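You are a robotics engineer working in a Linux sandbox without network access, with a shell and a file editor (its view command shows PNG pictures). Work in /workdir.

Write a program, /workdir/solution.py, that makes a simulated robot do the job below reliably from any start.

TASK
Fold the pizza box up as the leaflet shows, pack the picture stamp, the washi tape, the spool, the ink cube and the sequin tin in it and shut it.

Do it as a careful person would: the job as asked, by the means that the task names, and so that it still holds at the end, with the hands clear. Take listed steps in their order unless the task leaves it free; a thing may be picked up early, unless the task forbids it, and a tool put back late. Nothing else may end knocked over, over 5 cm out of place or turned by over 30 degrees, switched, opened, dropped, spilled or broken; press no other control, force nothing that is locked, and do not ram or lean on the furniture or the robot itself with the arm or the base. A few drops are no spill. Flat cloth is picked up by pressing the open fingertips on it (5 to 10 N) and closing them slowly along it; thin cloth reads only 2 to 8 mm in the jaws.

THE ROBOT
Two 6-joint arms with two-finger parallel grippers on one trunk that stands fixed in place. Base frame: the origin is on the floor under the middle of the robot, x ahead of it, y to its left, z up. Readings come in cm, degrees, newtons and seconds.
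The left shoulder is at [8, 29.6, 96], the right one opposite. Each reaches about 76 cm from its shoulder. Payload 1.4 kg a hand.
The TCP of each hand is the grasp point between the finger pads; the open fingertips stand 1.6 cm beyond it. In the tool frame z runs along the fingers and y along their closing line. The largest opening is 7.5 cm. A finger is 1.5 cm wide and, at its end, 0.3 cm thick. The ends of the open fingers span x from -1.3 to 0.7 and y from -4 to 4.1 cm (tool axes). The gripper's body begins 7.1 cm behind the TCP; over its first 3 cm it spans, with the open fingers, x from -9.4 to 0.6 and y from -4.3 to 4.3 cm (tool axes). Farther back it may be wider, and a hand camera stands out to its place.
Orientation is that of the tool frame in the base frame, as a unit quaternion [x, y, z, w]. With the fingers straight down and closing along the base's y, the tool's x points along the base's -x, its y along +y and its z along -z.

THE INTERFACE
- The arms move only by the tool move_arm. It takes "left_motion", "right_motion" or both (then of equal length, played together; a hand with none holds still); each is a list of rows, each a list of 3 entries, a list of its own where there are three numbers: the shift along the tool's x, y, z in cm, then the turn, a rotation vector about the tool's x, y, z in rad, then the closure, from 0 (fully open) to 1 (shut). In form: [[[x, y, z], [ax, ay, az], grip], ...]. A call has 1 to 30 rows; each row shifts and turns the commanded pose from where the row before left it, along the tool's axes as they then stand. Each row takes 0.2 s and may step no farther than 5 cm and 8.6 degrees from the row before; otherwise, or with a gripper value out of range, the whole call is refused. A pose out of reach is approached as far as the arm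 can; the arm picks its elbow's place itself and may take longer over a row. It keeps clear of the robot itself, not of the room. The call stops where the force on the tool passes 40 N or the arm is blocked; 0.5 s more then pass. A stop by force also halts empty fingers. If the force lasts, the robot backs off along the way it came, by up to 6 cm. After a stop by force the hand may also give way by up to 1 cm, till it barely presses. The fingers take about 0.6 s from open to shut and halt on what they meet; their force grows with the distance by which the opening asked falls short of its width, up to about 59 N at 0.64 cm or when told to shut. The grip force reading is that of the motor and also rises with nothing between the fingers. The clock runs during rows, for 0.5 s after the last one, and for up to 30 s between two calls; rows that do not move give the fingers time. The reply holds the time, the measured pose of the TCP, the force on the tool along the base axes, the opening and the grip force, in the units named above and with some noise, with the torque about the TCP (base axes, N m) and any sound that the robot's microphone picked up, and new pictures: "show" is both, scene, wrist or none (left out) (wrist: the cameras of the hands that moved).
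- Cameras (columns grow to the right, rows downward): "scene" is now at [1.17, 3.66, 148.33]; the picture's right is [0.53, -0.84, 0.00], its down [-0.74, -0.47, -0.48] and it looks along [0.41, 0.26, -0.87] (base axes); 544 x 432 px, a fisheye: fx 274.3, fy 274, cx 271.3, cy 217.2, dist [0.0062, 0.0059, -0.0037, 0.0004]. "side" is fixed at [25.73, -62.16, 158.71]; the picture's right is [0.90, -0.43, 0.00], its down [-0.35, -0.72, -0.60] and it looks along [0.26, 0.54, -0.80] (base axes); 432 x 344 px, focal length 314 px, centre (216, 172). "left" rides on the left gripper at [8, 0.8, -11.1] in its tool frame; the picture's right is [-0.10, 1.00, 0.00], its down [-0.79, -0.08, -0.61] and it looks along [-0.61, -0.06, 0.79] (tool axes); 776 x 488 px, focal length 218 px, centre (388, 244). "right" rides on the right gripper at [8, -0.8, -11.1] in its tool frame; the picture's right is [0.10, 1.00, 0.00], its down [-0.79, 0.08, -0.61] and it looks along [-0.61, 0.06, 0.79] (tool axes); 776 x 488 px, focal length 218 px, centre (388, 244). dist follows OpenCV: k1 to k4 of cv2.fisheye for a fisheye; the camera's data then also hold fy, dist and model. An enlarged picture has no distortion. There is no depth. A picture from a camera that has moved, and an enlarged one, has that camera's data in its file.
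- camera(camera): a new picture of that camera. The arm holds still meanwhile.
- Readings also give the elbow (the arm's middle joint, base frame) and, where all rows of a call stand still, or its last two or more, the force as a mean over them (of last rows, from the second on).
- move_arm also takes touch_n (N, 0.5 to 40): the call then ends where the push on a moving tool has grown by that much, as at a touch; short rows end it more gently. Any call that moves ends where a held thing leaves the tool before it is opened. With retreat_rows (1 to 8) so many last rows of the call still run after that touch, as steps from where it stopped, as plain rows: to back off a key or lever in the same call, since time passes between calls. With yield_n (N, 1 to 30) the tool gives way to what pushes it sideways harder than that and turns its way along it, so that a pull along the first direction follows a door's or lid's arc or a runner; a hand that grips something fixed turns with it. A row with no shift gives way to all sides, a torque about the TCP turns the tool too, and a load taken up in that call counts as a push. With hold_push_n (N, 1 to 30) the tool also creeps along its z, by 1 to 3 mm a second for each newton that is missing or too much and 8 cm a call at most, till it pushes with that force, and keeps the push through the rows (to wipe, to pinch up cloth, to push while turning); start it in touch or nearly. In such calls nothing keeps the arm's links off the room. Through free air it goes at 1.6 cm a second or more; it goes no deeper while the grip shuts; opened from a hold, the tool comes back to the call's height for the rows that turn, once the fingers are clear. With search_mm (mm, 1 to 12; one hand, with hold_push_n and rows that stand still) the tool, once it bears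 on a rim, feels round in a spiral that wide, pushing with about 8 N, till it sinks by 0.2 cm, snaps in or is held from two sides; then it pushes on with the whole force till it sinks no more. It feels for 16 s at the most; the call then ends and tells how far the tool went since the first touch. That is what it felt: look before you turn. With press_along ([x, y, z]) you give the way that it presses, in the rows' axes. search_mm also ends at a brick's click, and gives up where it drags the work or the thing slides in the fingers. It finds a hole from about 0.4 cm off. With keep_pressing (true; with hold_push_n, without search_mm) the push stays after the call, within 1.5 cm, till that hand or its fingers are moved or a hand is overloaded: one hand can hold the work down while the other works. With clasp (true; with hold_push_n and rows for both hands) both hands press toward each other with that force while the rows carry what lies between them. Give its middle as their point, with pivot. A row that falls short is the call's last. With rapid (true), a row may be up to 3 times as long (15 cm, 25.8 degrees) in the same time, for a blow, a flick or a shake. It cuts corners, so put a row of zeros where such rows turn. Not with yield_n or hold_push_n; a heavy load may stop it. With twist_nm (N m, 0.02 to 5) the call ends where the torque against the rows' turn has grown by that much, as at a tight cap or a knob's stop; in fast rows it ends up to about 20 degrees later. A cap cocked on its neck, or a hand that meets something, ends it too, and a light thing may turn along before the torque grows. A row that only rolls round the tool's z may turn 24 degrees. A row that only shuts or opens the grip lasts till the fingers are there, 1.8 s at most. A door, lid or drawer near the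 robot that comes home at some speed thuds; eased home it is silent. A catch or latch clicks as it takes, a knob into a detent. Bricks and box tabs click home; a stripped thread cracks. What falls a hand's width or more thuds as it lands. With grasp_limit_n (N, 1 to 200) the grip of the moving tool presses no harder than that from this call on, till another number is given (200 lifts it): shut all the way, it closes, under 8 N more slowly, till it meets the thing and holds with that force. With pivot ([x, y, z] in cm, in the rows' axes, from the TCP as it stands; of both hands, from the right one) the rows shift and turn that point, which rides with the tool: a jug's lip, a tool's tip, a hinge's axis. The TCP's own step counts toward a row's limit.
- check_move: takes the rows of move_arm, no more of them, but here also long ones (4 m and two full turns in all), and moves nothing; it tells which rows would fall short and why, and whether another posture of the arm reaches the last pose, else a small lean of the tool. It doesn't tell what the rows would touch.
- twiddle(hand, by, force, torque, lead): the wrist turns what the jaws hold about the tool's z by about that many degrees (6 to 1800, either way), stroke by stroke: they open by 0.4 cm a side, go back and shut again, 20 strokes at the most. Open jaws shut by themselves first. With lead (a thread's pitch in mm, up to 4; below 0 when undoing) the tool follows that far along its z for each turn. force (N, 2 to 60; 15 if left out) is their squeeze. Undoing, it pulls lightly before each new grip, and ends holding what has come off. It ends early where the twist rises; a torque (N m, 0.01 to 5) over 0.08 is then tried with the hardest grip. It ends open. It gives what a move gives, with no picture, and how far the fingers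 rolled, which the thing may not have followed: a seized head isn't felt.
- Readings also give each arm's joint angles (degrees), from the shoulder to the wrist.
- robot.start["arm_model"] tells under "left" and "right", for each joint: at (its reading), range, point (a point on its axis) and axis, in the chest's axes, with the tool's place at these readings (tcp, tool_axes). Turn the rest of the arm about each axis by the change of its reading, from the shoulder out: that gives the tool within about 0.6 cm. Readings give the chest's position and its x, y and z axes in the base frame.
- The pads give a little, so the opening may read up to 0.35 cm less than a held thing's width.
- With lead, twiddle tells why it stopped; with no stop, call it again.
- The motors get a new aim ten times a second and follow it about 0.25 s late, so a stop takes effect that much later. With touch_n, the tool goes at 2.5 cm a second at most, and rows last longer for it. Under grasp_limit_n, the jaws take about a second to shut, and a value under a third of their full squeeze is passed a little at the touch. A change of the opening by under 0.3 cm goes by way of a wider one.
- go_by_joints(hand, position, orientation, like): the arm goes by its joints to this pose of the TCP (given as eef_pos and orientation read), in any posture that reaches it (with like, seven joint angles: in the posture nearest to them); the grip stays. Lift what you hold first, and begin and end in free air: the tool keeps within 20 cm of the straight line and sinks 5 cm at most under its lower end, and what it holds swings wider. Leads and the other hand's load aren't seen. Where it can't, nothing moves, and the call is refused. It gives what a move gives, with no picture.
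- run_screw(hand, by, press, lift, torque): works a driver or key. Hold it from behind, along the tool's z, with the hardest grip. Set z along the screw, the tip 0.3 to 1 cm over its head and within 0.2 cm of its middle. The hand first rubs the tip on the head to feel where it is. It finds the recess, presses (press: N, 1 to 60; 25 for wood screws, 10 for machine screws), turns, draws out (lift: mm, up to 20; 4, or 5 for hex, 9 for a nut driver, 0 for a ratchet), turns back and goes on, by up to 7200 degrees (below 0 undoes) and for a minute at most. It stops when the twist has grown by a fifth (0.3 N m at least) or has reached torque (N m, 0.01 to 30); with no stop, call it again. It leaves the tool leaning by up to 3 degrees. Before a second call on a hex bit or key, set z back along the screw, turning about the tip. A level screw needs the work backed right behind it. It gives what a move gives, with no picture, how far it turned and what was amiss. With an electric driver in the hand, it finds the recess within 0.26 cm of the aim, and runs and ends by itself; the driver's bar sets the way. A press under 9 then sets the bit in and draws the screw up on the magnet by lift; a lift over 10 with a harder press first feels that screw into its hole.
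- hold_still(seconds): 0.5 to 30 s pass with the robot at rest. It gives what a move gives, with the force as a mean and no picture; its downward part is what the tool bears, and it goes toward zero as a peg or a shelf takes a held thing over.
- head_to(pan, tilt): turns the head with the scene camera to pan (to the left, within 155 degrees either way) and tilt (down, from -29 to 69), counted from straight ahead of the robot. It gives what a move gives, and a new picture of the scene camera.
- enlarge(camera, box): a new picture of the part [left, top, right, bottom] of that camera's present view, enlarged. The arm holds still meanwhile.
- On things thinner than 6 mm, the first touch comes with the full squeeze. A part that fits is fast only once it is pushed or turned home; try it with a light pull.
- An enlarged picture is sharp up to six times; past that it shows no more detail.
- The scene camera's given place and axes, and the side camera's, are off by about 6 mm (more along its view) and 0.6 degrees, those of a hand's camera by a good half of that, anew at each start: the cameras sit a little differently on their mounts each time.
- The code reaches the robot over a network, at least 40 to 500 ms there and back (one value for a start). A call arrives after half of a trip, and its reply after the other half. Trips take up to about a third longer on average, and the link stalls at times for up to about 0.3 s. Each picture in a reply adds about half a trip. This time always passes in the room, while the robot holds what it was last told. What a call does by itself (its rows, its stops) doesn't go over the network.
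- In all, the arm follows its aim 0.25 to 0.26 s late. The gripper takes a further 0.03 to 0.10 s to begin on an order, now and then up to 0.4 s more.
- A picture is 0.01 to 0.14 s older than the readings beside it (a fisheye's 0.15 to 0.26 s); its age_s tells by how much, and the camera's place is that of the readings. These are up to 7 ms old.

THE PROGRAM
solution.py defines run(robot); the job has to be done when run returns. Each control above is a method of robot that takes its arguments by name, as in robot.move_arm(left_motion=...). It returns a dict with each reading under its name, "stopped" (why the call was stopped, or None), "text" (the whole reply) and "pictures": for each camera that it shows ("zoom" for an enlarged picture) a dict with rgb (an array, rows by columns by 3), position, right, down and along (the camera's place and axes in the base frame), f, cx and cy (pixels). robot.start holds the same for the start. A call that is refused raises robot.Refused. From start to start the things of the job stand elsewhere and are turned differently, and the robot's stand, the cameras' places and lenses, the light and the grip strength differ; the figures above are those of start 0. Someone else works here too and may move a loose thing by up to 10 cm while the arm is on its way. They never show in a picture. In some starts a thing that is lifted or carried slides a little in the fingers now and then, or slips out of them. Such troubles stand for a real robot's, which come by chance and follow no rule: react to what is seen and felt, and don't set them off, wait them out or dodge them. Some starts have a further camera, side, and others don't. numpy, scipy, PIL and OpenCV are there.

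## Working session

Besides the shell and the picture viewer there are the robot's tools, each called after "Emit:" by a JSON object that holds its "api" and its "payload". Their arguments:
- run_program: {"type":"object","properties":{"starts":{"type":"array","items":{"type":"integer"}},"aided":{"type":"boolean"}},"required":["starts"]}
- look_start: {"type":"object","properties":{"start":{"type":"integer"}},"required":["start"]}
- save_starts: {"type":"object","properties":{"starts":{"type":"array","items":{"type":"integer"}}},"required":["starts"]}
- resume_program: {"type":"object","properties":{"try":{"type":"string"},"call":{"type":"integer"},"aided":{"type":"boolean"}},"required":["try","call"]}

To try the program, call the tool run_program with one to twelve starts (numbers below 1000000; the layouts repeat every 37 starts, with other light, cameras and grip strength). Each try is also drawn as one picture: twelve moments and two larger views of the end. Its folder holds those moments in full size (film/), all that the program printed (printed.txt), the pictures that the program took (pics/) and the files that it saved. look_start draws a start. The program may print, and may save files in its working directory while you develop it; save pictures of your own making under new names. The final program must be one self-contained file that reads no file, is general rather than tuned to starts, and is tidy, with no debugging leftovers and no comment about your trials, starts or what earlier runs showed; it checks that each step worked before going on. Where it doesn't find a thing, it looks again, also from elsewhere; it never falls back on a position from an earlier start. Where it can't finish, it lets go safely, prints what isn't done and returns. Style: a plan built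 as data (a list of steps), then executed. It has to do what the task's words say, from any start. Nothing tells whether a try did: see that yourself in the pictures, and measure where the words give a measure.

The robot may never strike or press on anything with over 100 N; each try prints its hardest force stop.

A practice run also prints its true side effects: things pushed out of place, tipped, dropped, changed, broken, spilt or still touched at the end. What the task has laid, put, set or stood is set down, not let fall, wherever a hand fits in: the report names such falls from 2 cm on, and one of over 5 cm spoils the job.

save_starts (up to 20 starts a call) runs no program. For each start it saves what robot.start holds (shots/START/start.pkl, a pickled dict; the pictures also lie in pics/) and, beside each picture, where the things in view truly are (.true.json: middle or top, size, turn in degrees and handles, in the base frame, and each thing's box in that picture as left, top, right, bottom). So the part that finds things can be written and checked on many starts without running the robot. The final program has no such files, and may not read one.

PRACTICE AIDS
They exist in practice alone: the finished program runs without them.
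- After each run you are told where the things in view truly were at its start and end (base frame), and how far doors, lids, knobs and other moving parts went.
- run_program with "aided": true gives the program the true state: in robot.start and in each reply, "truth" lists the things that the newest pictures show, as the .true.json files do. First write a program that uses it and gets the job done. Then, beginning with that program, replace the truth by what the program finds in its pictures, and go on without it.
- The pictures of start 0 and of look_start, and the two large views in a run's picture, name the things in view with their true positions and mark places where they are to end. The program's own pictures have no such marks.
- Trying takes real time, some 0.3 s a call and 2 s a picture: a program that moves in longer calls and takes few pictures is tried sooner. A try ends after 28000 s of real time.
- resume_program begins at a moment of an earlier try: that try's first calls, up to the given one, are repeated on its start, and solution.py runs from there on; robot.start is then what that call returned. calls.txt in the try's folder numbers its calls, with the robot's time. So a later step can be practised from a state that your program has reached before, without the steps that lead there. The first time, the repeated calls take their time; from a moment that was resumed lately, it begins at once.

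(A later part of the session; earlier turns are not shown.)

```bash
cd /workdir && cat src/g_find.py src/g_pack.py src/h_lid.py
```

```text
# Finding things on the table.


def from_above(pic, low, high, height, step):
    """A grid of points at a height, and the logarithms of the colours that the picture shows there."""
    x, y = np.mgrid[low[0]:high[0]:step, low[1]:high[1]:step]
    points = np.stack([x, y, np.full_like(x, height)], -1)
    return points, np.log(sample(pic["rgb"], project(pic, points)).astype(np.float32) + 10)


def best_cover(points, layers, reach, yaws, merit=sum):
    """The place where shapes cover most; layers pairs each map of gains with a shape's weight at given points."""
    step = points[1, 0, 0] - points[0, 0, 0]
    offsets = np.moveaxis(np.indices((2 * int(reach / step) + 1,) * 2) - int(reach / step), 0, -1) * step
    found = []
    for yaw in yaws:
        local = offsets @ spin(Z * yaw)[:2, :2]
        score = merit([cv2.filter2D(gain.astype(np.float32), -1, shape(local).astype(np.float32),
                                    borderType=cv2.BORDER_CONSTANT) for gain, shape in layers])
        found.append((float(score.max()), *points.reshape(-1, 3)[score.argmax(), :2], yaw))
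    return max(found)[0], vec(*max(found)[1:])


def find_layout(pic):
    """The flat blank and the room around it, from the head camera; None if they do not show."""
    step = 0.5
    points, logs = from_above(pic, (10, -80), (90, 70), TABLE, step)
    x, y = points[..., 0], points[..., 1]
    warmth, light = logs[..., 0] - logs[..., 2], logs[..., 1]
    middle = (x > 38) & (x < 62) & (abs(y) < 35)
    plain = np.median(logs[middle & (warmth < np.percentile(warmth[middle], 25))], 0)
    warmth, light = warmth - plain[0] + plain[2], light - plain[1]
    grey = (abs(warmth) < 0.17) & (light > -0.45)
    near = x[np.argmax(np.convolve(grey[:, abs(y[0] + 5) < 40].mean(1) > 0.15, np.ones(16), "valid") == 16), 0]
    left = y[0, grey[(x[:, 0] > near) & (x[:, 0] < near + 45)].mean(0) > 0.35].max(initial=0)
    dark = cv2.dilate(((light < -0.6) & (warmth < 0.25)).astype(np.uint8), np.ones((5, 5))) > 0
    known = (x > near) & ~dark
    gain = np.where(y < left, np.clip((warmth - 0.3) / 0.12, -1, 1), -1) * known

    def blank(xy, margin=0.05):
        return np.any([inside(outline, xy, margin) for *_, outline in PANELS.values()], 0)

    area, place = best_cover(points, [(gain, blank)], 36, range(0, 360, 3))
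    taken = blank((points[..., :2] - place[:2]) @ spin(Z * place[2])[:2, :2], 2.0)
    gain = np.where(grey | (y > left) | taken & (gain > 0) | (x < near), -1, 1) * ~dark
    board_area, board = best_cover(points, [(gain, lambda xy: (abs(xy) < BOARD / 2).all(-1))], 16, range(0, 180, 3))
    if area * step ** 2 < 650 or board_area * step ** 2 < 220:
        return None
    room = Room(near, near + 35, board)
    busy = cv2.morphologyEx(logs, cv2.MORPH_GRADIENT, np.ones((3, 3))).max(-1) > 0.35
    behind = busy & ~taken & (room.off_board(points) > 3) & (x > near + 26) & (y > -35) & (y < 25)
    room.far = min(room.far, np.sort(np.r_[x[behind], [np.inf] * 20])[15])
    return flat_box(*place), room


def disc(radius):
    return lambda xy: np.linalg.norm(xy, axis=-1) < radius


def ring(inner, outer):
    return lambda xy: disc(outer)(xy) & ~disc(inner)(xy)


def bar(length, width, y=0.0):
    return lambda xy: (abs(xy - (0, y)) < (length / 2, width / 2)).all(-1)


def frame(inner, outer):
    return lambda xy: bar(outer, outer)(xy) & ~bar(inner, inner)(xy)


# A thing to pack: its size, the turn after which it looks the same (0 if round), its place in the box, the least
# likeness to know it by, and its marks: a colour, a depth below the top, a shape, and a weight for or against it.
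Good = namedtuple("Good", "name size symmetry slot least marks")

GOODS = [
    Good("ink cube", (3.4, 3.4, 2.0), 90, (-2.7, -4.6), 0.2,
         [("teal", 0, bar(3.4, 3.4), 1), ("teal", 0, frame(3.4, 4.4), -0.7), ("teal", 0, ring(4, 5), -6)]),
    Good("spool", (3.8, 3.8, 3.0), 0, (-2.7, -0.2), 0.17,
         [("wood", 0, ring(0.5, 1.9), 1.5), ("red", 0, disc(1.9), -3), ("red", 2, disc(1.7), 0.3),
          ("shade", 0, disc(0.3), 0.7), ("shade", 0, ring(0.45, 0.9), -0.5), ("pink", 0, disc(4), -4)]),
    Good("washi tape", (4.2, 4.2, 1.8), 0, (-2.7, 4.5), 0.2,
         [("pink", 0, ring(1.4, 2.1), 0.8), ("pink", 0, disc(1.3), -1), ("pink", 0, ring(2.2, 2.8), -0.7)]),
    Good("sequin tin", (4.4, 4.4, 2.2), 0, (3.0, -3.0), 0.33,
         [("yellow", 0, disc(1.85), 1), ("yellow", 0, ring(1.9, 2.4), -2), ("yellow", 0, ring(2.5, 4.5), -3),
          ("teal", 0, ring(1.9, 2.6), -6)]),
    Good("picture stamp", (5.0, 3.6, 2.2), 360, (3.0, 3.0), 0.2,
         [("green", 0, bar(3.6, 0.4, 0.12), 0.5), ("green", 0, bar(5.4, 2.4), -1),
          ("salmon", 0, bar(3.6, 0.4, -0.48), 0.5), ("salmon", 0, bar(5.4, 2.4), -1)]),
]


def colours(logs):
    """How much of each colour (0 to 1) shows at each point, measured against the brown of the card nearby."""
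    tints = np.stack([logs[..., 0] - logs[..., 1], logs[..., 1] - logs[..., 2], logs[..., 1]], -1)
    usual = vec(0.25, 0.33, np.median(logs[..., 1]))
    brown = (abs(tints - usual)[..., :2] < 0.18).all(-1)
    red, yellow, light = np.moveaxis(tints - np.median(np.vstack([tints[brown], [usual] * 200]), 0), -1, 0)
    signs = {"teal": [-4 * red - 1.8, 3 * light + 3], "pink": [7 * red, -7 * yellow - 1.3, 4 * light + 2.4],
             "yellow": [6 * yellow - 0.8, 7 * red + 2.8, 4 * light + 1.6], "green": [-5 * red, 5 * yellow],
             "salmon": [7 * red, -7 * yellow], "red": [5 * red - 1, -3 * light - 1.5], "shade": [0.4 - 1.2 * light],
             "wood": [2 - 9 * abs(red), 2 - 8 * abs(yellow), 4 * light + 3]}
    return {name: np.min(values, 0).clip(0, 1) for name, values in signs.items()}


def find_good(pic, good, near, reach, ground):
    """The foot and yaw of a thing within reach of a point; None if it does not show. ground(point) is a height."""
    def share(shape):
        return lambda xy: shape(xy) / shape(xy).sum()

    def merit(shares):
        return np.prod([part.clip(0) ** weight if weight > 0 else np.exp(weight * part)
                        for part, (*_, weight) in zip(shares, good.marks)], 0)

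    place, yaws = vec(*near[:2], 0), np.arange(0, good.symmetry or 1, 10)
    for step, window in ((0.16, reach), (0.07, 1.0)):
        top = ground(place * (1, 1, 0)) + good.size[2]
        maps = {depth: from_above(pic, place - window - 5, place + window + 5, top - depth, step)
                for _, depth, *_ in good.marks}
        shown = {depth: colours(logs) for depth, (_, logs) in maps.items()}
        layers = [(shown[depth][colour], share(shape)) for colour, depth, shape, _ in good.marks]
        score, place = best_cover(maps[0][0], layers, 5, yaws, merit)
        yaws = place[2] + (np.arange(-8, 9, 2) if good.symmetry else yaws)
    return (vec(*place[:2], top - good.size[2]), place[2]) if score > good.least else None


# Packing.


def rim(good, foot, yaw):
    """Points around the top of a thing."""
    length, width, height = good.size
    ways = np.array([toward(angle) for angle in range(0, 360, 15)])
    if good.symmetry:
        ways /= abs(ways).max(1, keepdims=True)
    return foot + (ways * (length / 2, width / 2, 0)) @ spin(-Z * yaw) + height * Z


class Pack(Task):
    """Picks a thing up from above, carries it over the wall and sets it down at its place in the box."""

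    attempts = 7

    def __init__(self, good):
        self.good, self.name = good, good.name
        self.job, self.packed = None, False

    def prepare(self, job):
        self.job = job
        self.seek()

    def done(self, job):
        return self.packed

    def spot(self, pic, near, reach):
        found = find_good(pic, self.good, near, reach, self.job.ground)
        if found:
            self.job.goods[self.name] = found
        return found

    def seek(self):
        """Finds the thing with the head camera: where it was, on the board, in the box or between the two."""
        job = self.job
        board, box = vec(*job.room.board[:2], TABLE), job.box.point(0, 0)
        for near in (*job.goods.get(self.name, ())[:1], board, box, (board + box) / 2):
            if self.spot(job.close_up(near), near, 22):
                return
        arm = job.body.left
        for near in (board, box):
            job.go(arm, arm.pointing(near))
            if self.spot(job.picture(arm), near, 22):
                return
        raise Trouble(f"the {self.name} is not to be seen")

    def width(self, yaw):
        return self.good.size[yaw % 180 == 90]

    @staticmethod
    def grip(foot, yaw, lean, width, rise=0.0):
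        tip = foot + toward(yaw) * (sin(lean) - 0.5) + Z * (0.35 + 0.6 * sin(lean) + rise)
        return tip, hand_turn(yaw, lean, yaw), width

    def pick_turn(self, arm, key):
        """The hand's best yaw and lean to take the thing so that it can be set down in a way; None if there are none."""
        job = self.job
        foot, lies = job.goods[self.name]
        others = [rim(good, *job.goods[good.name]) for good in GOODS if good is not self.good]
        points, options = np.vstack([raised_edges(job.box), *others]), []
        for yaw, tilt in product(lies + key[0] - 90 + np.arange(0, 360, min(180, self.good.symmetry) or 15), (0, 6, 12)):
            poses = [self.grip(foot, yaw, min(43, key[1] + tilt), self.width(key[0]) + 1.5, rise) for rise in (0, 7.5)]
            margin = min(arm.solve(*arm.as_read(*pose[:2]))[1] for pose in poses)
            if margin > 0:
                cost = 0.05 * abs(wrap(yaw - arm.bearing(foot))) + 0.7 * tilt + 2 * clashes(points, poses[0])
                options.append((min(margin, 8) - cost, yaw, min(43, key[1] + tilt)))
        return max(options)[1:] if options else None

    def ways(self, box):
        others = [rim(good, box.point(*good.slot, CARD), 90) for good in GOODS if good is not self.good]
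        points, slot, ways = np.vstack([raised_edges(box), *others]), box.point(*self.good.slot, CARD), []
        for key in product(range(0, 360, 90 if self.good.symmetry else 30), (5, 18, 26, 32)):
            poses = [self.grip(slot, *key, self.width(key[0]) + 0.9, rise) for rise in (8, 4, 0)]
            if not any(clashes(points, pose) for pose in poses):
                arms = [arm.name for arm in self.job.body.arms if self.pick_turn(arm, key)]
                ways.append(Way(key, poses, 0.2 * abs(key[1] - 18) + 3 * abs(cos(key[0])), None, arms))
        return ways

    def approach(self, job, arm, way, rest):
        job.park(job.other(arm))

    def pick(self, arm, key):
        """Follows the thing until it lies still under the hand, and lifts it. Tells whether it is held."""
        job, move = self.job, self.job.body.move
        for _ in range(5):
            foot, turn = job.goods[self.name][0], self.pick_turn(arm, key)
            if not turn:
                return False
            job.go(arm, self.grip(foot, *turn, WIDEST, 7))
            if not self.spot(job.picture(arm), foot, 14):
                self.seek()
            elif np.linalg.norm(job.goods[self.name][0] - foot) < 1.5 and self.pick_turn(arm, key):
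                break
        else:
            return False
        (foot, lies), (yaw, lean) = job.goods[self.name], turn
        if self.good.symmetry:
            yaw += (lies - yaw + 45) % 90 - 45
        opening = self.width(key[0]) + (1.2 if job.in_box(foot) else 2.4)
        down = move(arm, *(self.grip(foot, yaw, lean, opening, rise) for rise in (4, 0, 0)), pace=1)
        if down:
            move(arm, *[self.grip(foot, yaw, lean, 0)] * 8, grasp_limit_n=16)
        held = down and self.holds(arm, key)
        move(arm, *(self.grip(foot, yaw, lean, 0 if held else opening, rise) for rise in (0, 0, 0, 7.5)), pace=1.5)
        return held

    def holds(self, arm, key):
        return abs(arm.width - self.width(key[0]) + 0.1) < 0.5

    def attempt(self, job, arm, key):
        def at_slot(width, rise):
            return self.grip(job.box.point(*self.good.slot, CARD), job.box["yaw"] + key[0], key[1], width, rise)

        if not (self.pick(arm, key) and self.holds(arm, key)):
            return
        job.go(arm, at_slot(0, 8))
        job.expect({}, 0.5, 1)
        job.look(arm)
        job.go(arm, at_slot(0, 7))
        if self.holds(arm, key):
            move, opening = job.body.move, arm.width + 1
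            move(arm, at_slot(0, 1), at_slot(0, 0.4), *[at_slot(0, -0.05)] * 3, pace=1)
            move(arm, *[at_slot(opening, -0.05)] * 5, at_slot(opening, 8), pace=1.2)
            job.goods[self.name] = (job.box.point(*self.good.slot, CARD), job.box["yaw"] + 90)

    def check(self, job, arm, way):
        for aside in (0, 50, -50):
            job.go(arm, arm.pointing(job.goods[self.name][0], aside))
            if job.in_box(job.goods[self.name][0]):
                job.look(arm)
            if self.spot(job.picture(arm), job.goods[self.name][0], 10):
                break
        else:
            self.seek()
        self.packed = np.linalg.norm(job.box.local(job.goods[self.name][0])[:2] - self.good.slot) < 1.3


# The lid.


def swung(box, swing):
    """The box with its lid swung up from the table by this angle, shared out as the two creases take it."""
    lid = np.interp(swing, (12, 50, 100, 180), (0, 10, 10, 90))
    return box.but({"back": swing - lid, "lid": lid})


def swing_of(box):
    return box["back"] + box["lid"]


class LiftLid(Task):
    """Lifts the lid and the back wall off the table by a wing, which pivots between the fingertips."""

    name = "back wall"
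    HIGHEST = 54

    def done(self, job):
        return swing_of(job.box) > 8

    def grip(self, box, key, swing, z=0.0, width=0.0):
        hand, flip, pitch = key
        tip = swung(box, swing).point(7.69 if hand == "right" else -7.69, 25, 2.6, "lid")
        return tip + Z * z, Pinch(box, f"{hand} wing", 0, flip, pitch, 0).upright, width

    def ways(self, box):
        ways, now = [], swing_of(box)
        for key in product(("right", "left"), (1, -1), (0, 12, 25, 35)):
            poses = [self.grip(box, key, now, 6, WIDEST), *(self.grip(box, key, s) for s in (now, 30, self.HIGHEST))]
            if not clashes(raised_edges(swung(box, self.HIGHEST), f"{key[0]} wing"), poses[-1]):
                ways.append(Way(key, poses, 0.1 * key[2]))
        return steadied(ways, clamps(box, (0, 22, 36)))

    def attempt(self, job, arm, key):
        box, body, now, rest = job.box, job.body, swing_of(job.box), 20
        body.move(arm, self.grip(box, key, now, 4, 3), self.grip(box, key, now, 0, 3), grasp_limit_n=200)
        body.move(arm, *[self.grip(box, key, now)] * 8, grasp_limit_n=9)
        body.move(arm, *(self.grip(box, key, swing) for swing in np.linspace(now, self.HIGHEST, 7)), pace=0.8)
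        body.wait(8)
        body.move(arm, *(self.grip(box, key, swing) for swing in np.linspace(self.HIGHEST, rest, 6)), pace=1)
        body.move(arm, *[self.grip(box, key, rest, 0, 2.5)] * 4, self.grip(box, key, rest, 6, 2.5))
        job.expect({"back": rest - 4, "lid": 0})


class ShutLid(Task):
    """Slips the fingers under the lid's end and swings it over, while the other hand holds the front wall.

    Then one finger keeps the lid down and the other backs the box, and the hand at the front tucks the flap in.
    """

    name = "lid"
    AJAR = 154

    def done(self, job):
        return swing_of(job.box) > 168 and job.box["flap"] > 80

    @staticmethod
    def behind(box, pinch, swing):
        """The pose that has pushed the lid this far. Late on it sinks straight down, so that the box does not slide."""
        if swing < 62:
            x, z = pinch.place(swung(box, swing).point(0, 30.07, 0, "lid"))
            return pinch.middle(x - 3.5 * cos(62) + 0.3, z - 3.5 * sin(62), -42, 0)
        radius = min(12.8, 5.5 / sin(max(swing - 90, 10)))
        return pinch.middle(*pinch.place(swung(box, swing).point(0, 13.78 + radius, -0.2, "lid")), -42, 0)

    @staticmethod
    def backing(box, pinch, swing, gap=0.0):
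        """The pose with one fingertip on the lid and the other behind the back wall."""
        x, z = pinch.place(swung(box, swing).point(0, 19.3, -0.1, "lid"))
        span = vec(CARD / 2 + gap - x, 3.6 - z)
        return pinch.inner(x, z, heading(span), np.linalg.norm(span))

    @staticmethod
    def tucking(box, pinch, swing, flap, gap=0.0):
        x, z = pinch.place(swung(box, swing).but({"flap": flap}).point(0, 32.3, -0.3 - gap, "flap"))
        return pinch.middle(x, z, -35, 0)

    def ways(self, box):
        def poses(pinch):
            x, z = pinch.place(box.point(0, 30.07, 0, "lid"))
            return [pinch.middle(x + 2.5, z + 6, -42, 0), pinch.middle(x + 2, max(0, z - 6), -42, 0),
                    *(self.behind(box, pinch, swing) for swing in (60, 90, 120, 150)), self.backing(box, pinch, 176)]

        rests = []
        for rest in clamps(box, (0, 22, 36)):
            if rest.key[:2] == ("front", 0):
                pinch = Pinch(box, *rest.key)
                more = [pinch.middle(5, 11, -35, 0), self.tucking(box, pinch, 171, 105)]
                rests.append(rest._replace(poses=rest.poses + more))
        return steadied(pinch_ways(box, "back", (0,), poses, NAMES), rests, 5)

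    def attempt(self, job, arm, key):
        box, body, helper = job.box, job.body, job.other(arm)
        back, rest = Pinch(box, "back", *key), job.resting[1]
        x, z = back.place(box.point(0, 30.07, 0, "lid"))
        low = max(0.3, z - 6)
        body.move(arm, back.middle(x + 2, low, -42, 0), back.middle(x - 1.5, low, -42, 0),
                  *(self.behind(box, back, swing) for swing in np.linspace(swing_of(box) + 5, 122, 12)), pace=0.9)
        job.unsteady(helper, 2.7)
        body.move(helper, Pinch(box, *rest).middle(4, 6.5, -10, 2), Pinch(box, *rest).middle(5, 11, -35, WIDEST))
        job.expect({"back": 90, "lid": 28})
        job.look(helper)
        back = Pinch(job.box, "back", *key)
        body.move(arm, *(self.behind(job.box, back, swing) for swing in (130, 140, self.AJAR - 3)),
                  *[self.backing(job.box, back, self.AJAR, 0.6)] * 3, pace=0.6)
        job.expect({"lid": self.AJAR - 90})
        job.look(helper)
        self.tuck(job, arm, Pinch(job.box, "back", *key), helper, Pinch(job.box, *rest))

    def tuck(self, job, arm, back, helper, front):
        box, body, swing = job.box, job.body, swing_of(job.box)
        lag = self.AJAR - swing
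        body.move(arm, *[self.backing(box, back, self.AJAR, -0.1)] * 3, show='scene')
        body.move(helper, self.tucking(box, front, swing, box["flap"], 1.5))
        body.move(helper, *(self.tucking(box, front, swing, flap) for flap in (box["flap"], 90, 112)), pace=0.5, show='scene')
        for s in np.linspace(swing, 171, 5)[1:]:
            body.move_both({arm: [self.backing(box, back, s + lag, -0.1)], helper: [self.tucking(box, front, s, 112)]},
                           pace=0.4, show='both')
        body.move(helper, self.tucking(box, front, 170, 112, 2), front.middle(5, 11, -35, WIDEST), pace=1.5, show='both')
        body.move(arm, *[self.backing(box, back, 177 + lag, -0.1)] * 2 * PAUSE, pace=0.3, show='scene')
        clear = self.backing(box, back, 160, 1)
        body.move(arm, clear, (clear[0] + 6 * Z + 2 * back.out, *clear[1:]), pace=1, show='scene')
        job.expect({"back": 88, "lid": 88, "flap": 92})


class PressLid(Task):
    """Presses the lid down level with the walls."""

    name = "lid"

    def done(self, job):
        return swing_of(job.box) > 178

    def ways(self, box):
        ways = []
        for yaw, lean in product(range(0, 360, 45), (0, 22, 36)):
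            turn = hand_turn(box["yaw"] + yaw, lean, box["yaw"] + yaw)
            poses = [(box.point(0, -3, 5.39 + 0.6 * sin(lean) + z), turn, 5) for z in (7, 0)]
            ways.append(Way((yaw, lean), poses, 0.1 * lean + 3 * abs(cos(yaw))))
        return ways

    def attempt(self, job, arm, key):
        tip, turn, width = next(way for way in self.ways(job.box) if way.key == key).poses[1]
        job.body.move(arm, (tip + 3 * Z, turn, width), *[arm.pressing((tip, turn, width), -4 * Z)] * 4 * PAUSE,
                      (tip + Z, turn, width), pace=0.6)
        job.expect({"back": 88, "lid": 92, "flap": 90})
```

```bash
cd /workdir && cat src/w_main.py src/x_dbg.py e0.py rs.py lb.py
```

```text
# The job.

FINGERTIPS = [300, 165, 476, 275]
PARKED = {name: (vec(32, 42 * s, 97), hand_turn(20 * s, 20, 20 * s), WIDEST) for name, s in (("left", 1), ("right", -1))}


class Job:
    """What is known of the table, the box and the goods, and the work on them."""

    def __init__(self, robot):
        self.robot, self.body = robot, Body(robot)
        self.box = self.room = self.resting = None
        self.drift, self.spans = (2, 2, 4), {}
        self.parked = set()
        self.goods = {}

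    def overview(self, pan=0):
        self.let_go()
        return self.robot.head_to(pan=pan, tilt=62)["pictures"]["scene"]

    def close_up(self, point):
        scene = self.overview()
        u, v = np.clip(project(scene, point), 85, np.array(scene["rgb"].shape[1::-1]) - 85).astype(int).tolist()
        return self.robot.enlarge(camera="scene", box=[u - 80, v - 80, u + 80, v + 80])["pictures"]["zoom"]

    def picture(self, arm):
        return shifted(arm.view(self.robot.camera(camera=arm.name)["pictures"][arm.name]), arm.tip, arm.error)

    def in_box(self, point):
        return abs(self.box.local(point)[:2]).max() < 8

    def ground(self, point):
        return TABLE + CARD if self.in_box(point) else BOARD_TOP if self.room.off_board(point) < 0.3 else TABLE

    def survey(self):
        """Finds the blank and the table's edges from above, and then lets each hand find its own errors."""
        found = next(filter(None, (find_layout(self.overview(pan)) for pan in (0, -20, 20))), None)
        if not found:
            raise Trouble("the flat box or the goods board is not to be seen")
        self.box, self.room = found
        for arm in sorted(self.body.arms, key=lambda arm: np.linalg.norm(arm.pivots[0] - self.box.point(0, 4))):
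            self.park(self.other(arm))
            for aside in (0, 25, -25, 50, -50):
                self.go(arm, arm.pointing(self.box.point(0, 4), aside))
                arm.mount = find_mount(arm, self.robot.enlarge(camera=arm.name, box=FINGERTIPS)["pictures"]["zoom"])
                if arm.mount is not None:
                    break
            else:
                raise Trouble(f"the {arm.name} camera does not show the fingertips")
            self.look(arm)

    def expect(self, changes, shift=1.0, swivel=2.5):
        """Notes what a move should have done. The next look seeks each crease between its old and its new angle."""
        for name, angle in changes.items():
            low, high = self.spans.get(name, (self.box[name] - 20, self.box[name] + 25))
            self.spans[name] = (min(low, angle - 20), max(high, angle + 25))
        self.box = self.box.but(changes)
        self.drift = np.maximum(self.drift, (shift, shift, swivel))

    def glance(self, arm):
        """Fits the box to a new picture of a hand's camera: the box, the hand's error and how well they match."""
        pic = arm.view(self.robot.camera(camera=arm.name)["pictures"][arm.name])
        loose = {**dict(zip(("x", "y", "yaw"), self.drift)), **{name: 15 if name in self.spans else 1.5 for name in CREASES}}
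        if arm.errors:
            error, doubt = (arm.error + np.median(arm.errors[-20:], 0)) / 2, (0.2, 0.2, 0.2, 0.7, 0.7, 0.35)
        else:
            error, doubt = arm.error, (0.7, 0.7, 0.6, 3, 3, 2)
        fit = Fit(Sight(pic, self.box, self.room), self.box, arm.tip, error, doubt, loose)
        found = fit.solve(self.spans)
        if found[2].get("all", 0) < 0.65:
            fit.roam(5, 15)
            found = max(found, fit.solve(self.spans), key=lambda option: option[2].get("all", 0) + 0.05 * (option is found))
        return found

    def look(self, arm):
        """Measures the box with a hand's camera; from farther off and from other sides if it does not show well."""
        back = None
        for aside in (None, 0, 45, -45):
            if aside is not None:
                back = back or (*arm.true(*arm.command[:2]), arm.command[2])
                self.park(self.other(arm))
                self.go(arm, (*arm.pointing(self.box.point(0, 2), aside)[:2], back[2] if self.body.carrying else WIDEST))
            box, error, match = self.glance(arm)
            if match.get("all", 0) > 0.55:
                break
        else:
            raise Trouble("the box does not look as it should")
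        self.box, arm.error = box, error
        arm.errors.append(error)
        self.drift = (0.2, 0.2, 0.4)
        self.spans = {name: span for name, span in self.spans.items() if match.get(name, 0) < 0.5}
        if back:
            self.go(arm, back)

    def in_room(self, pose):
        """Where a pose given for a box at the origin lies now."""
        spins, tips = spread(place_of(self.box)[None], pose[0][None])
        return tips[0, 0], spins[0] @ pose[1], pose[2]

    def other(self, arm):
        return self.body.arms[arm is self.body.left]

    def go(self, arm, pose):
        """Brings an arm to a pose, over everything that stands on the table."""
        self.unsteady(arm)
        self.parked.discard(arm)
        height = max(TABLE + 7, self.box.carry(MARK_AT, MARK_PANEL)[:, 2].max() + 2 if self.box else 0)
        tip, turn = arm.true(arm.tip, arm.turn)
        if np.linalg.norm((pose[0] - tip)[:2]) < 4 and np.linalg.norm(unspin(turn.T @ pose[1])) < 8:
            height = pose[0][2]
        if not (self.body.travel(arm, pose, height) or self.body.travel(arm, pose, height)):
            raise Trouble(f"the {arm.name} arm could not get to its place")

    def park(self, arm):
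        if arm not in self.parked:
            self.go(arm, PARKED[arm.name])
            self.parked.add(arm)

    def steady(self, arm, rest):
        """Has an arm press the box to the table, or keep out of the way if there is no rest for it."""
        if rest is None:
            self.park(arm)
        elif not self.resting or self.resting[:2] != (arm, rest.key):
            worker = self.other(arm)
            if hand_gap([self.in_room(pose) for pose in rest.poses], (worker.tip, worker.turn, 0)) < 8:
                self.park(worker)
            self.go(arm, self.in_room(rest.poses[0]))
            self.look(arm)
            tip, turn, width = self.in_room(rest.poses[1])
            if rest.key[0] == "press":
                self.body.move(arm, (tip + 0.7 * Z, turn, width), (tip + 0.15 * Z, turn, width), pace=1.5)
                self.body.hold_down(arm, 12)
            else:
                self.body.move(arm, self.in_room(rest.poses[0]), (tip, turn, width), *[(tip, turn, 0)] * 4, pace=1.5,
                               grasp_limit_n=200)
            self.resting = (arm, rest.key, (tip, turn, width))

    def unsteady(self, arm, height=4.3):
        """Takes an arm off the box, if it steadies it."""
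        if self.resting and self.resting[0] is arm:
            _, key, (tip, turn, width) = self.resting
            self.resting = None
            if key[0] == "press":
                self.body.move(arm, (tip + 0.7 * Z, turn, width), pace=1)
            else:
                self.body.move(arm, *[(tip, turn, width)] * 3, (tip + height * Z, turn, width), pace=1)

    def let_go(self):
        for arm in self.body.arms:
            self.park(arm)

    def shift_box(self, arm, way, goal):
        self.park(self.other(arm))
        self.go(arm, self.in_room(way.poses[0]))
        self.look(arm)
        move, start = self.body.move, place_of(self.box)
        over, on = map(self.in_room, way.poses)
        if way.key[0] == "press":
            step = (goal - start) * (1, 1, 0)
            goal = start + step
            pushed = [arm.pressing((on[0] + share * (step + 1.6 * unit(step)), *on[1:]), -Z * 11)
                      for share in (0, 0, 0.25, 0.5, 0.75, 1, 1)]
            move(arm, over, (on[0] + 0.5 * Z, *on[1:]))
            move(arm, *pushed, (on[0] + step + 0.5 * Z, *on[1:]), pace=1.0)
            self.box = placed(self.box, goal)
        else:
            move(arm, over, on, (*on[:2], 0), grasp_limit_n=200)
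            path = []
            for share in np.linspace(0, 1, 7):
                self.box = placed(self.box, start + share * wrap(goal - start))
                path.append((*self.in_room(way.poses[1])[:2], 0))
            move(arm, *path, pace=1.5, swing=5)
            move(arm, *[self.in_room(way.poses[1])] * 2)
        move(arm, self.in_room(way.poses[0]))
        self.expect({}, 1.5, 4)

    def ready(self, tasks, later):
        """One of the tasks with an arm, a way and a rest for it, after moving the box if none can be reached."""
        arms = self.body.arms
        for moves_left in range(4, -1, -1):
            origin, here = placed(self.box, (0, 0, 0)), place_of(self.box)
            wanted, needed = [task.ways(origin) for task in tasks], tasks[0].next_ways(origin)
            choices = ((task, self.room.choose(arms, ways, here, self.resting)) for task, ways in zip(tasks, wanted))
            choice = next(((task, *choice) for task, choice in choices if choice), None)
            if choice and (not needed or self.room.choose(arms, needed, here)):
                return choice
            coming = [task.ways(origin) for task in later]
            found = moves_left and (self.room.better_place(arms, self.box, wanted, needed, coming)
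                                    or needed and not choice
                                    and self.room.better_place(arms, self.box, wanted, None, coming))
            if found:
                self.shift_box(*found)
            elif choice:
                return choice
            else:
                break
        raise Trouble(f"the {tasks[0].name} cannot be reached")

    def work(self, tasks, later):
        """Does the tasks of one step in whichever order suits, looking after every attempt."""
        tasks = list(tasks)
        while tasks:
            task, arm, way, rest = self.ready(tasks, later)
            tasks.remove(task)
            task.approach(self, arm, way, rest)
            for _ in range(task.attempts):
                if task.done(self):
                    break
                before = arm, way.key, rest and rest.key
                _, arm, way, rest = self.ready([task], tasks or later)
                if (arm, way.key, rest and rest.key) != before or self.far_from(arm, way) or rest and not self.resting:
                    task.approach(self, arm, way, rest)
                stops = self.body.stops
                task.attempt(self, arm, way.key)
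                if self.body.stops > stops:
                    self.unsteady(self.other(arm))
                task.check(self, arm, way)
            if not task.done(self):
                raise Trouble(f"the {task.name} did not come right in {task.attempts} attempts")

    def far_from(self, arm, way):
        return np.linalg.norm(self.in_room(way.poses[0])[0] - arm.tip) > 4


def make_plan():
    """The steps in the leaflet's order: what each is called, and its tasks."""
    return [
        ("stand the sides up", [Fold(f"{hand} side", 5.13, 62, 140) for hand in ("right", "left")]),
        ("crease the sides", [PressSide(f"{hand} side") for hand in ("right", "left")]),
        ("turn the ears in", [TurnEar(f"{hand} {end} ear", *angles)
                              for end, *angles in (("back", 85, 163), ("front", 82, 157)) for hand in ("right", "left")]),
        ("raise the front wall", [RaiseFront()]),
        ("roll the inner wall into its slots", [RollIn()]),
        ("stand the wings and the flap up", [Fold("right wing", 4.28, 87, 163, (-2, 0, 2)),
                                             Fold("left wing", 4.28, 87, 163, (-2, 0, 2)),
                                             Fold("flap", 4.18, 55, 128, (-3, 0, 3))]),
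        ("pack the goods", [Pack(good) for good in GOODS]),
        ("raise the back wall", [LiftLid()]),
        ("shut the lid", [ShutLid()]),
        ("press the lid home", [PressLid()]),
    ]


def run(robot):
    job, plan = Job(robot), make_plan()
    finished = 0
    try:
        job.survey()
        for task in (task for _, tasks in plan for task in tasks):
            task.prepare(job)
        for title, tasks in plan:
            job.work(tasks, [task for _, later in plan[finished + 1:finished + 2] for task in later])
            finished += 1
            print("done:", title)
    except (Trouble, robot.Refused) as trouble:
        print(f"stopped, as {trouble}; not done:", ", ".join(title for title, _ in plan[finished:]))
    job.let_go()
import time,pickle
from PIL import Image
np.set_printoptions(precision=2,suppress=True,linewidth=170)
def tr(r):
    o=[]
    for t in r.get('truth',[]):
        n=t['name'].replace('pizza box','').strip().replace('right ','R').replace('left ','L').replace('front ','f').replace('back ','b').replace('lid w','w')
        if 'now' in t and abs(t['now'])>1.5: o.append(f"{n} {t['now']:.0f}")
        if n=='': o.append(f"{t['centre'][0]},{t['centre'][1]},{t['yaw']:.0f}"+(f" t{t['tilt']}" if t['tilt'] else ''))
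    return '; '.join(sorted(o))
TN={'front wall':'front','wall top':'top','inner wall':'inner','back wall':'back','lid flap':'flap','right lid wing':'right wing','left lid wing':'left wing'}
def tbox(r,box=None):
    box=box or flat_box(0,0,0);ch={}
    for t in r['truth']:
        n=t['name'].replace('pizza box','').strip()
        if n=='': ch.update(x=t['centre'][0],y=t['centre'][1],yaw=t['yaw'])
        elif 'now' in t: ch[TN.get(n,n)]=t['now']
    return box.but(ch)
def patch(robot):
    if 'arm_model' not in robot.start: robot.start['arm_model']=ARM_MODEL
def rep(b,arm,tag):
    print(tag,(arm.tip-arm.command[0]).round(1),arm.force.round(0),arm.width,b.reply[arm.name+'_grasp_force'],tr(b.reply),b.reply['stopped'] or '',*[l for l in b.reply['text'].split('\n') if 'sound' in l or 'click' in l or 'heard' in l])
ARM_MODEL= {'left': {'at': [11.4, 20.19, 0.0, 86.66, 73.43, 90.21, 11.26], 'range': [[-148.0, 173.0], [-88.0, 118.0], [0.0, 0.0], [2.0, 175.0], [-88.0, 88.0], [2.0, 178.0], [-118.0, 118.0]], 'point': [[6.0, 30.0, -4.09], [7.96, 29.6, 0.0], [7.96, 29.6, 0.0], [16.89, 27.8, 24.78], [41.58, 22.82, 23.42], [45.42, 22.05, 16.0], [41.53, 22.85, 12.49]], 'axis': [[0.0, 0.0, -1.0], [0.1977, 0.9803, 0.0], [0.0, 0.0, 0.0], [0.1977, 0.9803, 0.0], [0.1977, 0.9803, 0.0], [0.9802, -0.1977, -0.0049], [0.004, -0.0046, 1.0]], 'slides': [False, False, False, False, False, False, False], 'tcp': [37.08, 22.92, -0.59], 'tool_axes': [[-1.0, 0.0026, 0.004], [0.0026, 1.0, 0.0046], [-0.004, 0.0046, -1.0]]}, 'right': {'at': [45.01, 18.99, 0.0, 88.32, 72.58, 90.1, 44.83], 'range': [[-148.0, 173.0], [-88.0, 118.0], [0.0, 0.0], [2.0, 175.0], [-88.0, 88.0], [2.0, 178.0], [-118.0, 118.0]], 'point': [[6.0, -30.0, -4.09], [7.41, -28.58, 0.0], [7.41, -28.58, 0.0], [13.49, -22.51, 24.96], [31.29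, -4.71, 23.4], [34.09, -1.9, 16.01], [31.31, -4.7, 12.47]], 'axis': [[0.0, 0.0, 1.0], [-0.7072, 0.707, 0.0], [0.0, 0.0, 0.0], [-0.7072, 0.707, 0.0], [-0.7072, 0.707, 0.0], [-0.707, -0.7072, -0.002], [0.0027, 0.0001, -1.0]], 'slides': [False, False, False, False, False, False, False], 'tcp': [26.94, -4.71, -0.64], 'tool_axes': [[-1.0, -0.0031, -0.0027], [-0.0031, 1.0, 0.0001], [0.0027, 0.0001, -1.0]]}}
LOG=[];DATA=[];PICS=[];CALLS=[0];LAST={}
import builtins,traceback
def print(*a):
    with open('out.txt','a') as f: builtins.print(*a,file=f)
_note=Body.note
def note(s,r):
    _note(s,r);LOG.append(({k:v for k,v in r.items() if k!='pictures'},{a.name:a.command for a in s.arms}))
    if r['stopped'] or 'out of reach' in r['text']: print('  !!',len(LOG),str(r['stopped'])[:60],[l[:80] for l in r['text'].split('\n') if 'out of reach' in l])
    if r.get('heard'): print('  ))',len(LOG),str(r['heard'])[:60])
Body.note=note
def flush():
    pickle.dump(LOG,open('log.pkl','wb'));pickle.dump(DATA,open('data.pkl','wb'));pickle.dump(PICS,open('pics.pkl','wb'))
def jpg(pic): return dict(pic,rgb=cv2.imencode('.jpg',pic['rgb'],[1,97])[1])
def short(s): return s.replace('right ','R').replace('left ','L').replace('front e','fe').replace('back e','be')
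def known(T): return {TN.get(n,n):t['now'] for t in T if 'now' in t for n in [t['name'].replace('pizza box','').strip()]}
_glance=Job.glance
def glance(job,arm):
    d=dict(expected=dict(job.box),spans=dict(job.spans),drift=job.drift,tip=arm.tip,turn=arm.turn,before=arm.error,errors=list(arm.errors[-20:]),arm=arm.name,call=len(LOG),width=arm.width,joints=arm.joints,room=dict(vars(job.room)),
           mounts={a.name:a.mount for a in job.body.arms},both={a.name:a.error for a in job.body.arms},resting=job.resting and (job.resting[0].name,*job.resting[1:]),commands={a.name:a.command for a in job.body.arms},clicks=job.body.clicks,goods=dict(job.goods))
    out=box,e,m=_glance(job,arm);r=job.robot.last;T=r.get('truth',[]);K=known(T)
    DATA.append(dict(d,pic=jpg(arm.view(r['pictures'][arm.name])),box=dict(box),error=e,truth=T,match=m,n=CALLS[0]))
    ch=[k for k in box if abs(wrap(box[k]-LAST.get(k,0)))>(.9 if k in('x','y') else 3)]
    LAST.update({k:box[k] for k in ch})
    bad=[f'{k} {box[k]:.0f}!={K[k]:.0f}' for k in K if abs(box[k]-K[k])>6]
    if ch or bad or m.get('all',0)<.65: print(f" L{len(DATA)-1} c{CALLS[0]}/{len(LOG)} t{job.body.reply['clock']:.0f} {arm.name[0]} m{m.get('all',0):.1f}",short(' '.join([f'{k} {box[k]:.0f}' for k in ch]+bad)))
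    return out
Job.glance=glance
_sb=Job.shift_box
def sb(job,arm,way,goal):
    print('shift',arm.name,way.key,place_of(job.box).round(0),goal.round(0));_sb(job,arm,way,goal)
Job.shift_box=sb
class Counted:
    def __init__(s,r): s.r=r;s.start=r.start;s.Refused=r.Refused;patch(r)
    def __getattr__(s,n):
        def call(**k):
            CALLS[0]+=1;s.last=r=getattr(s.r,n)(**k)
            if n in('head_to','enlarge') or n=='camera' and KEEP[0]: PICS.append(dict(n=CALLS[0],call=n,args=k,truth=r.get('truth'),pic=jpg(list(r['pictures'].values())[0])))
            return r
        return call
KEEP=[0]
_spot=Pack.spot
def spot(s,pic,near,reach):
    f=_spot(s,pic,near,reach);T={t['name']:t for t in s.job.robot.last.get('truth',[])}
    PICS.append(dict(n=CALLS[0],call='spot',good=s.name,near=near,reach=reach,found=f,truth=T,pic=jpg(pic)))
    print(' spot',CALLS[0],s.name,f and f[0].round(1),f and s.name in T and (f[0]-T[s.name]['centre'])[:2].round(1));return f
Pack.spot=spot
def resumed(robot,d):
    job=Job(robot);job.box=Box(d['box']);job.room=Room(0,0,0);vars(job.room).update(d['room']);job.drift=(.3,.3,1);job.body.clicks=d['clicks'];job.goods=d['goods']
    for a in job.body.arms: a.mount=np.array(d['mounts'][a.name]);a.error=np.array(d['both'][a.name]);a.errors=[a.error]*3;a.command=tuple(map(np.array,d['commands'][a.name]))
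    if d['resting']: job.resting=(getattr(job.body,d['resting'][0]),d['resting'][1],tuple(map(np.array,d['resting'][2])))
    CALLS[0]=d['n'];return job
def steps(job,first,last=99):
    plan=make_plan()
    for i in range(first,min(last,len(plan))):
        job.work(plan[i][1],[t for _,l in plan[i+1:i+2] for t in l]);print('done',plan[i][0])
_run=run
def run(robot):
    try: main(Counted(robot))
    except Trouble as t: print('TROUBLE',t)
    except Exception: print(traceback.format_exc()[-900:])
    finally: flush()
# python3 rs.py RUN LOOK 'code'  -> writes e.py resuming after that look
import sys,pickle,numpy as np
d=pickle.load(open(f'runs/{sys.argv[1]}/data.pkl','rb'))[int(sys.argv[2])]
d['both'][d['arm']]=d['error']
def pl(v):
    if isinstance(v,dict): return {k:pl(x) for k,x in v.items()}
    if isinstance(v,tuple): return tuple(map(pl,v))
    if isinstance(v,(np.ndarray,np.generic)): return np.round(v,5).tolist()
    return v
S={k:pl(d[k]) for k in('box','room','clicks','goods','mounts','both','commands','resting','n')}
open('e.py','w').write(f'def main(robot):\n    job=resumed(robot,{S})\n    job.goods={{k:(np.array(v[0]),v[1]) for k,v in job.goods.items()}}\n'+''.join('    '+l+'\n' for l in sys.argv[3].split('\n')))
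print('call',d['n'])
from dev import *
import sys
exec(open('src/x_dbg.py').read())
run=sys.argv[1] if sys.argv[1]!='-' else sorted(glob.glob('runs/*'))[-1][5:]
L=pickle.load(open(f'runs/{run}/log.pkl','rb'));D=pickle.load(open(f'runs/{run}/data.pkl','rb'));n=sys.argv[2]
def f(v,k=1): return ','.join(f'{x:.{k}f}' for x in v)
for i,(r,c) in list(enumerate(L))[int(sys.argv[3]):int(sys.argv[4])]:
    d=([d for d in D if d['call']<=i and d['arm']==n] or D[:1])[-1];B=Box(d['box']);e=d['error']
    K={TN.get(k,k):t.get('now',t['centre']) for t in r.get('truth',[]) for k in [t['name'].replace('pizza box','').strip()] if 'centre' in t}
    T=Rotation.from_quat(r[n+'_orientation']).as_matrix();t=r[n+'_eef_pos']+T@TIP;R=spin(-Z*B['yaw'])
    print(i,f(B.local(t+e[:3])),'d',f(R@(t-c[n][0])),'F',f(R@r[n+'_contact_force'],0),f"w{r[n+'_width']:.1f}/{r[n+'_grasp_force']:.0f}",f([K.get(k,np.nan) for k in sys.argv[5:]],0),f(K.get('',[0,0])[:2]),'!'*bool(r['stopped']))
```

Emit:
{"api": "resume_program", "payload": {"try": "080_start8", "call": 236, "aided": true}}

```text
start 8: the program ran to its end; ended at 1071 s after 202 calls; force stops 0; side effects: none; picture: runs/081_start8/film.png
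truly, at the start (base frame, cm): pizza box middle [39.3, -10.4, 74.1], turned 179.0 degrees; picture stamp middle [46.9, 28.5, 75.9], turned -79.0 degrees; pizza box inside top [39.3, -10.6, 74.3], turned 179.0 degrees; washi tape middle [56.1, 29.5, 75.7], turned -85.0 degrees; spool middle [52.2, 21.7, 76.3], turned -85.0 degrees; ink cube middle [42.6, 20.6, 75.8], turned -94.0 degrees; sequin tin middle [37.8, 27.6, 75.9], turned -85.0 degrees; pizza box right side middle [28.6, -10.2, 74.1], turned to -0.0 degrees (shut 90.0, open 0.0); pizza box right front ear middle [28.9, 1.1, 74.1], turned to -0.0 degrees (shut 90.0, open 0.0); pizza box front wall middle [39.6, 0.8, 74.1], turned to -0.0 degrees (shut 90.0, open 0.0); pizza box wall top middle [39.6, 3.7, 74.1], turned to -0.0 degrees (shut 90.0, open 0.0); pizza box right back ear middle [28.4, -21.4, 74.1], turned to 0.0 degrees (shut 90.0, open 0.0); pizza box inner wall middle [39.7, 6.6, 74.1], turned to -0.0 degrees (shut 90.0, open 0.0); pizza box back wall middle [39.1, -21.6, 74.1], turned to -0.0 degrees (shut 90.0, open 0.0); pizza box left side middle [50.0, -10.6, 74.1], turned to -0.0 degrees (shut 90.0, open 0.0); pizza box left front ear middle [50.3, 0.6, 74.1], turned to -0.0 degrees (shut 90.0, open 0.0)
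truly, at the end (base frame, cm): pizza box middle [36.8, -7.8, 74.2], turned 145.0 degrees; picture stamp middle [46.9, 28.5, 75.9], turned -79.0 degrees; pizza box inside top [36.7, -8.0, 74.3], turned 145.0 degrees; washi tape middle [56.1, 29.5, 75.7], turned -85.0 degrees; spool middle [52.2, 21.7, 76.3], turned -85.0 degrees; ink cube middle [42.6, 20.6, 75.8], turned -94.0 degrees; sequin tin middle [37.8, 27.6, 75.9], turned -85.0 degrees; pizza box left lid wing middle [30.8, -30.9, 76.0], turned to 66.2 degrees (shut 90.0, open 0.0); pizza box lid middle [24.1, -25.7, 74.1], turned to 0.0 degrees (shut 90.0, open 0.0); pizza box left back ear middle [36.3, -17.6, 76.7], turned to 90.8 degrees (shut 90.0, open 0.0); pizza box back wall middle [30.3, -17.0, 74.2], turned to -0.0 degrees (shut 90.0, open 0.0); pizza box lid flap middle [18.2, -34.0, 74.2], turned to 0.5 degrees (shut 90.0, open 0.0); pizza box right lid wing middle [17.6, -21.5, 76.1], turned to 89.5 degrees (shut 90.0, open 0.0); pizza box right back ear middle [27.7, -11.5, 76.7], turned to 91.3 degrees (shut 90.0, open 0.0); pizza box left side middle [43.4, -12.5, 76.7], turned to 89.9 degrees (shut 90.0, open 0.0); pizza box right side middle [30.2, -3.1, 76.7], turned to 90.3 degrees (shut 90.0, open 0.0)
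truly, parts that move: pizza box right side turns from 90 (shut) to 0 (open) degrees: -0 at the start, -0 to 148.2 on the way, 90.3 at the end; pizza box right front ear turns from 90 (shut) to 0 (open) degrees: -0 at the start, -27.8 to 138.4 on the way, 89.6 at the end; pizza box front wall turns from 90 (shut) to 0 (open) degrees: -0 at the start, -5 to 90.6 on the way, 89.6 at the end; pizza box wall top turns from 90 (shut) to 0 (open) degrees: -0 at the start, -0.1 to 80.8 on the way, 78.6 at the end; pizza box right back ear turns from 90 (shut) to 0 (open) degrees: 0 at the start, -27.9 to 161.8 on the way, 91.3 at the end; pizza box inner wall turns from 90 (shut) to 0 (open) degrees: -0 at the start, -0.3 to 126.2 on the way, 100.5 at the end; pizza box back wall turns from 90 (shut) to 0 (open) degrees: -0 at the start, -0.8 to 1 on the way, -0 at the end; pizza box left side turns from 90 (shut) to 0 (open) degrees: -0 at the start, -0 to 147.7 on the way, 89.9 at the end
```

```bash
cd /workdir && cat runs/081_start8/out.txt
```

```text
shift right ('right side', 0, -1, 0, 0) [ 37.  -9. 177.] [ 37. -18. 177.]
 L0 c240/3 t556 r m1.0 x 37 y -9 yaw 178 front 50 top 33 inner 70 Rside 89 Rfear 91 Rbear 91 Lside 88 Lfear 89 Lbear 91
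 L1 c247/9 t567 r m1.0 y -18
  !! 13 stopped in row 8 (right hand): the held thing left the tool; []
  !! 18 stopped in row 3 (right hand): the held thing left the tool; []
  )) 24 click, click
 L2 c266/27 t600 r m1.0 front 88 top 94 inner 89 Lfear 85 top 94!=79 inner 89!=100
done roll the inner wall into its slots
 L4 c277/36 t628 r m1.0 x 38 Rwing 11
 L5 c283/41 t640 r m0.8 Rwing 28
 L6 c292/49 t662 r m1.0 Rwing 69
 L7 c300/56 t684 r m0.9 Rwing 89
 L9 c311/65 t706 r m1.0 Lwing 15
 L10 c317/70 t718 r m0.9 Lwing 28
 L11 c326/78 t740 r m1.0 x 37 Lwing 56
 L12 c334/85 t761 r m1.0 yaw 171 Lwing 64
 L13 c344/94 t794 r m1.0 x 35 y -16 yaw 166
 L14 c354/103 t827 r m1.0 yaw 161
 L15 c356/104 t829 r m1.0 x 34
 L16 c366/113 t862 r m1.0 x 33 y -14 yaw 155
shift right ('right side', 0, -1, 0, 0) [ 33. -14. 155.] [ 41. -14. 155.]
 L17 c368/114 t869 r m0.9 top 93!=79 inner 88!=100
 L18 c374/119 t879 r m0.9 x 41
 L19 c384/128 t911 r m0.9 x 40 y -13 yaw 152
 L21 c396/138 t945 r m0.9 x 38 y -11 yaw 148
 L22 c406/147 t979 r m0.9 x 36 y -10 yaw 143
shift left ('right side', 0, 1, 0, 0) [ 36. -10. 143.] [ 40. -10. 153.]
 L23 c409/149 t989 l m0.8 Rside 93 Lside 91 top 93!=79 inner 88!=100
 L24 c416/155 t1004 r m0.9 x 40 yaw 153
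 L25 c426/164 t1036 r m0.9 x 38 yaw 149
 L27 c438/174 t1071 r m0.9 x 37 y -8 yaw 145
TROUBLE the left wing did not come right in 12 attempts
```

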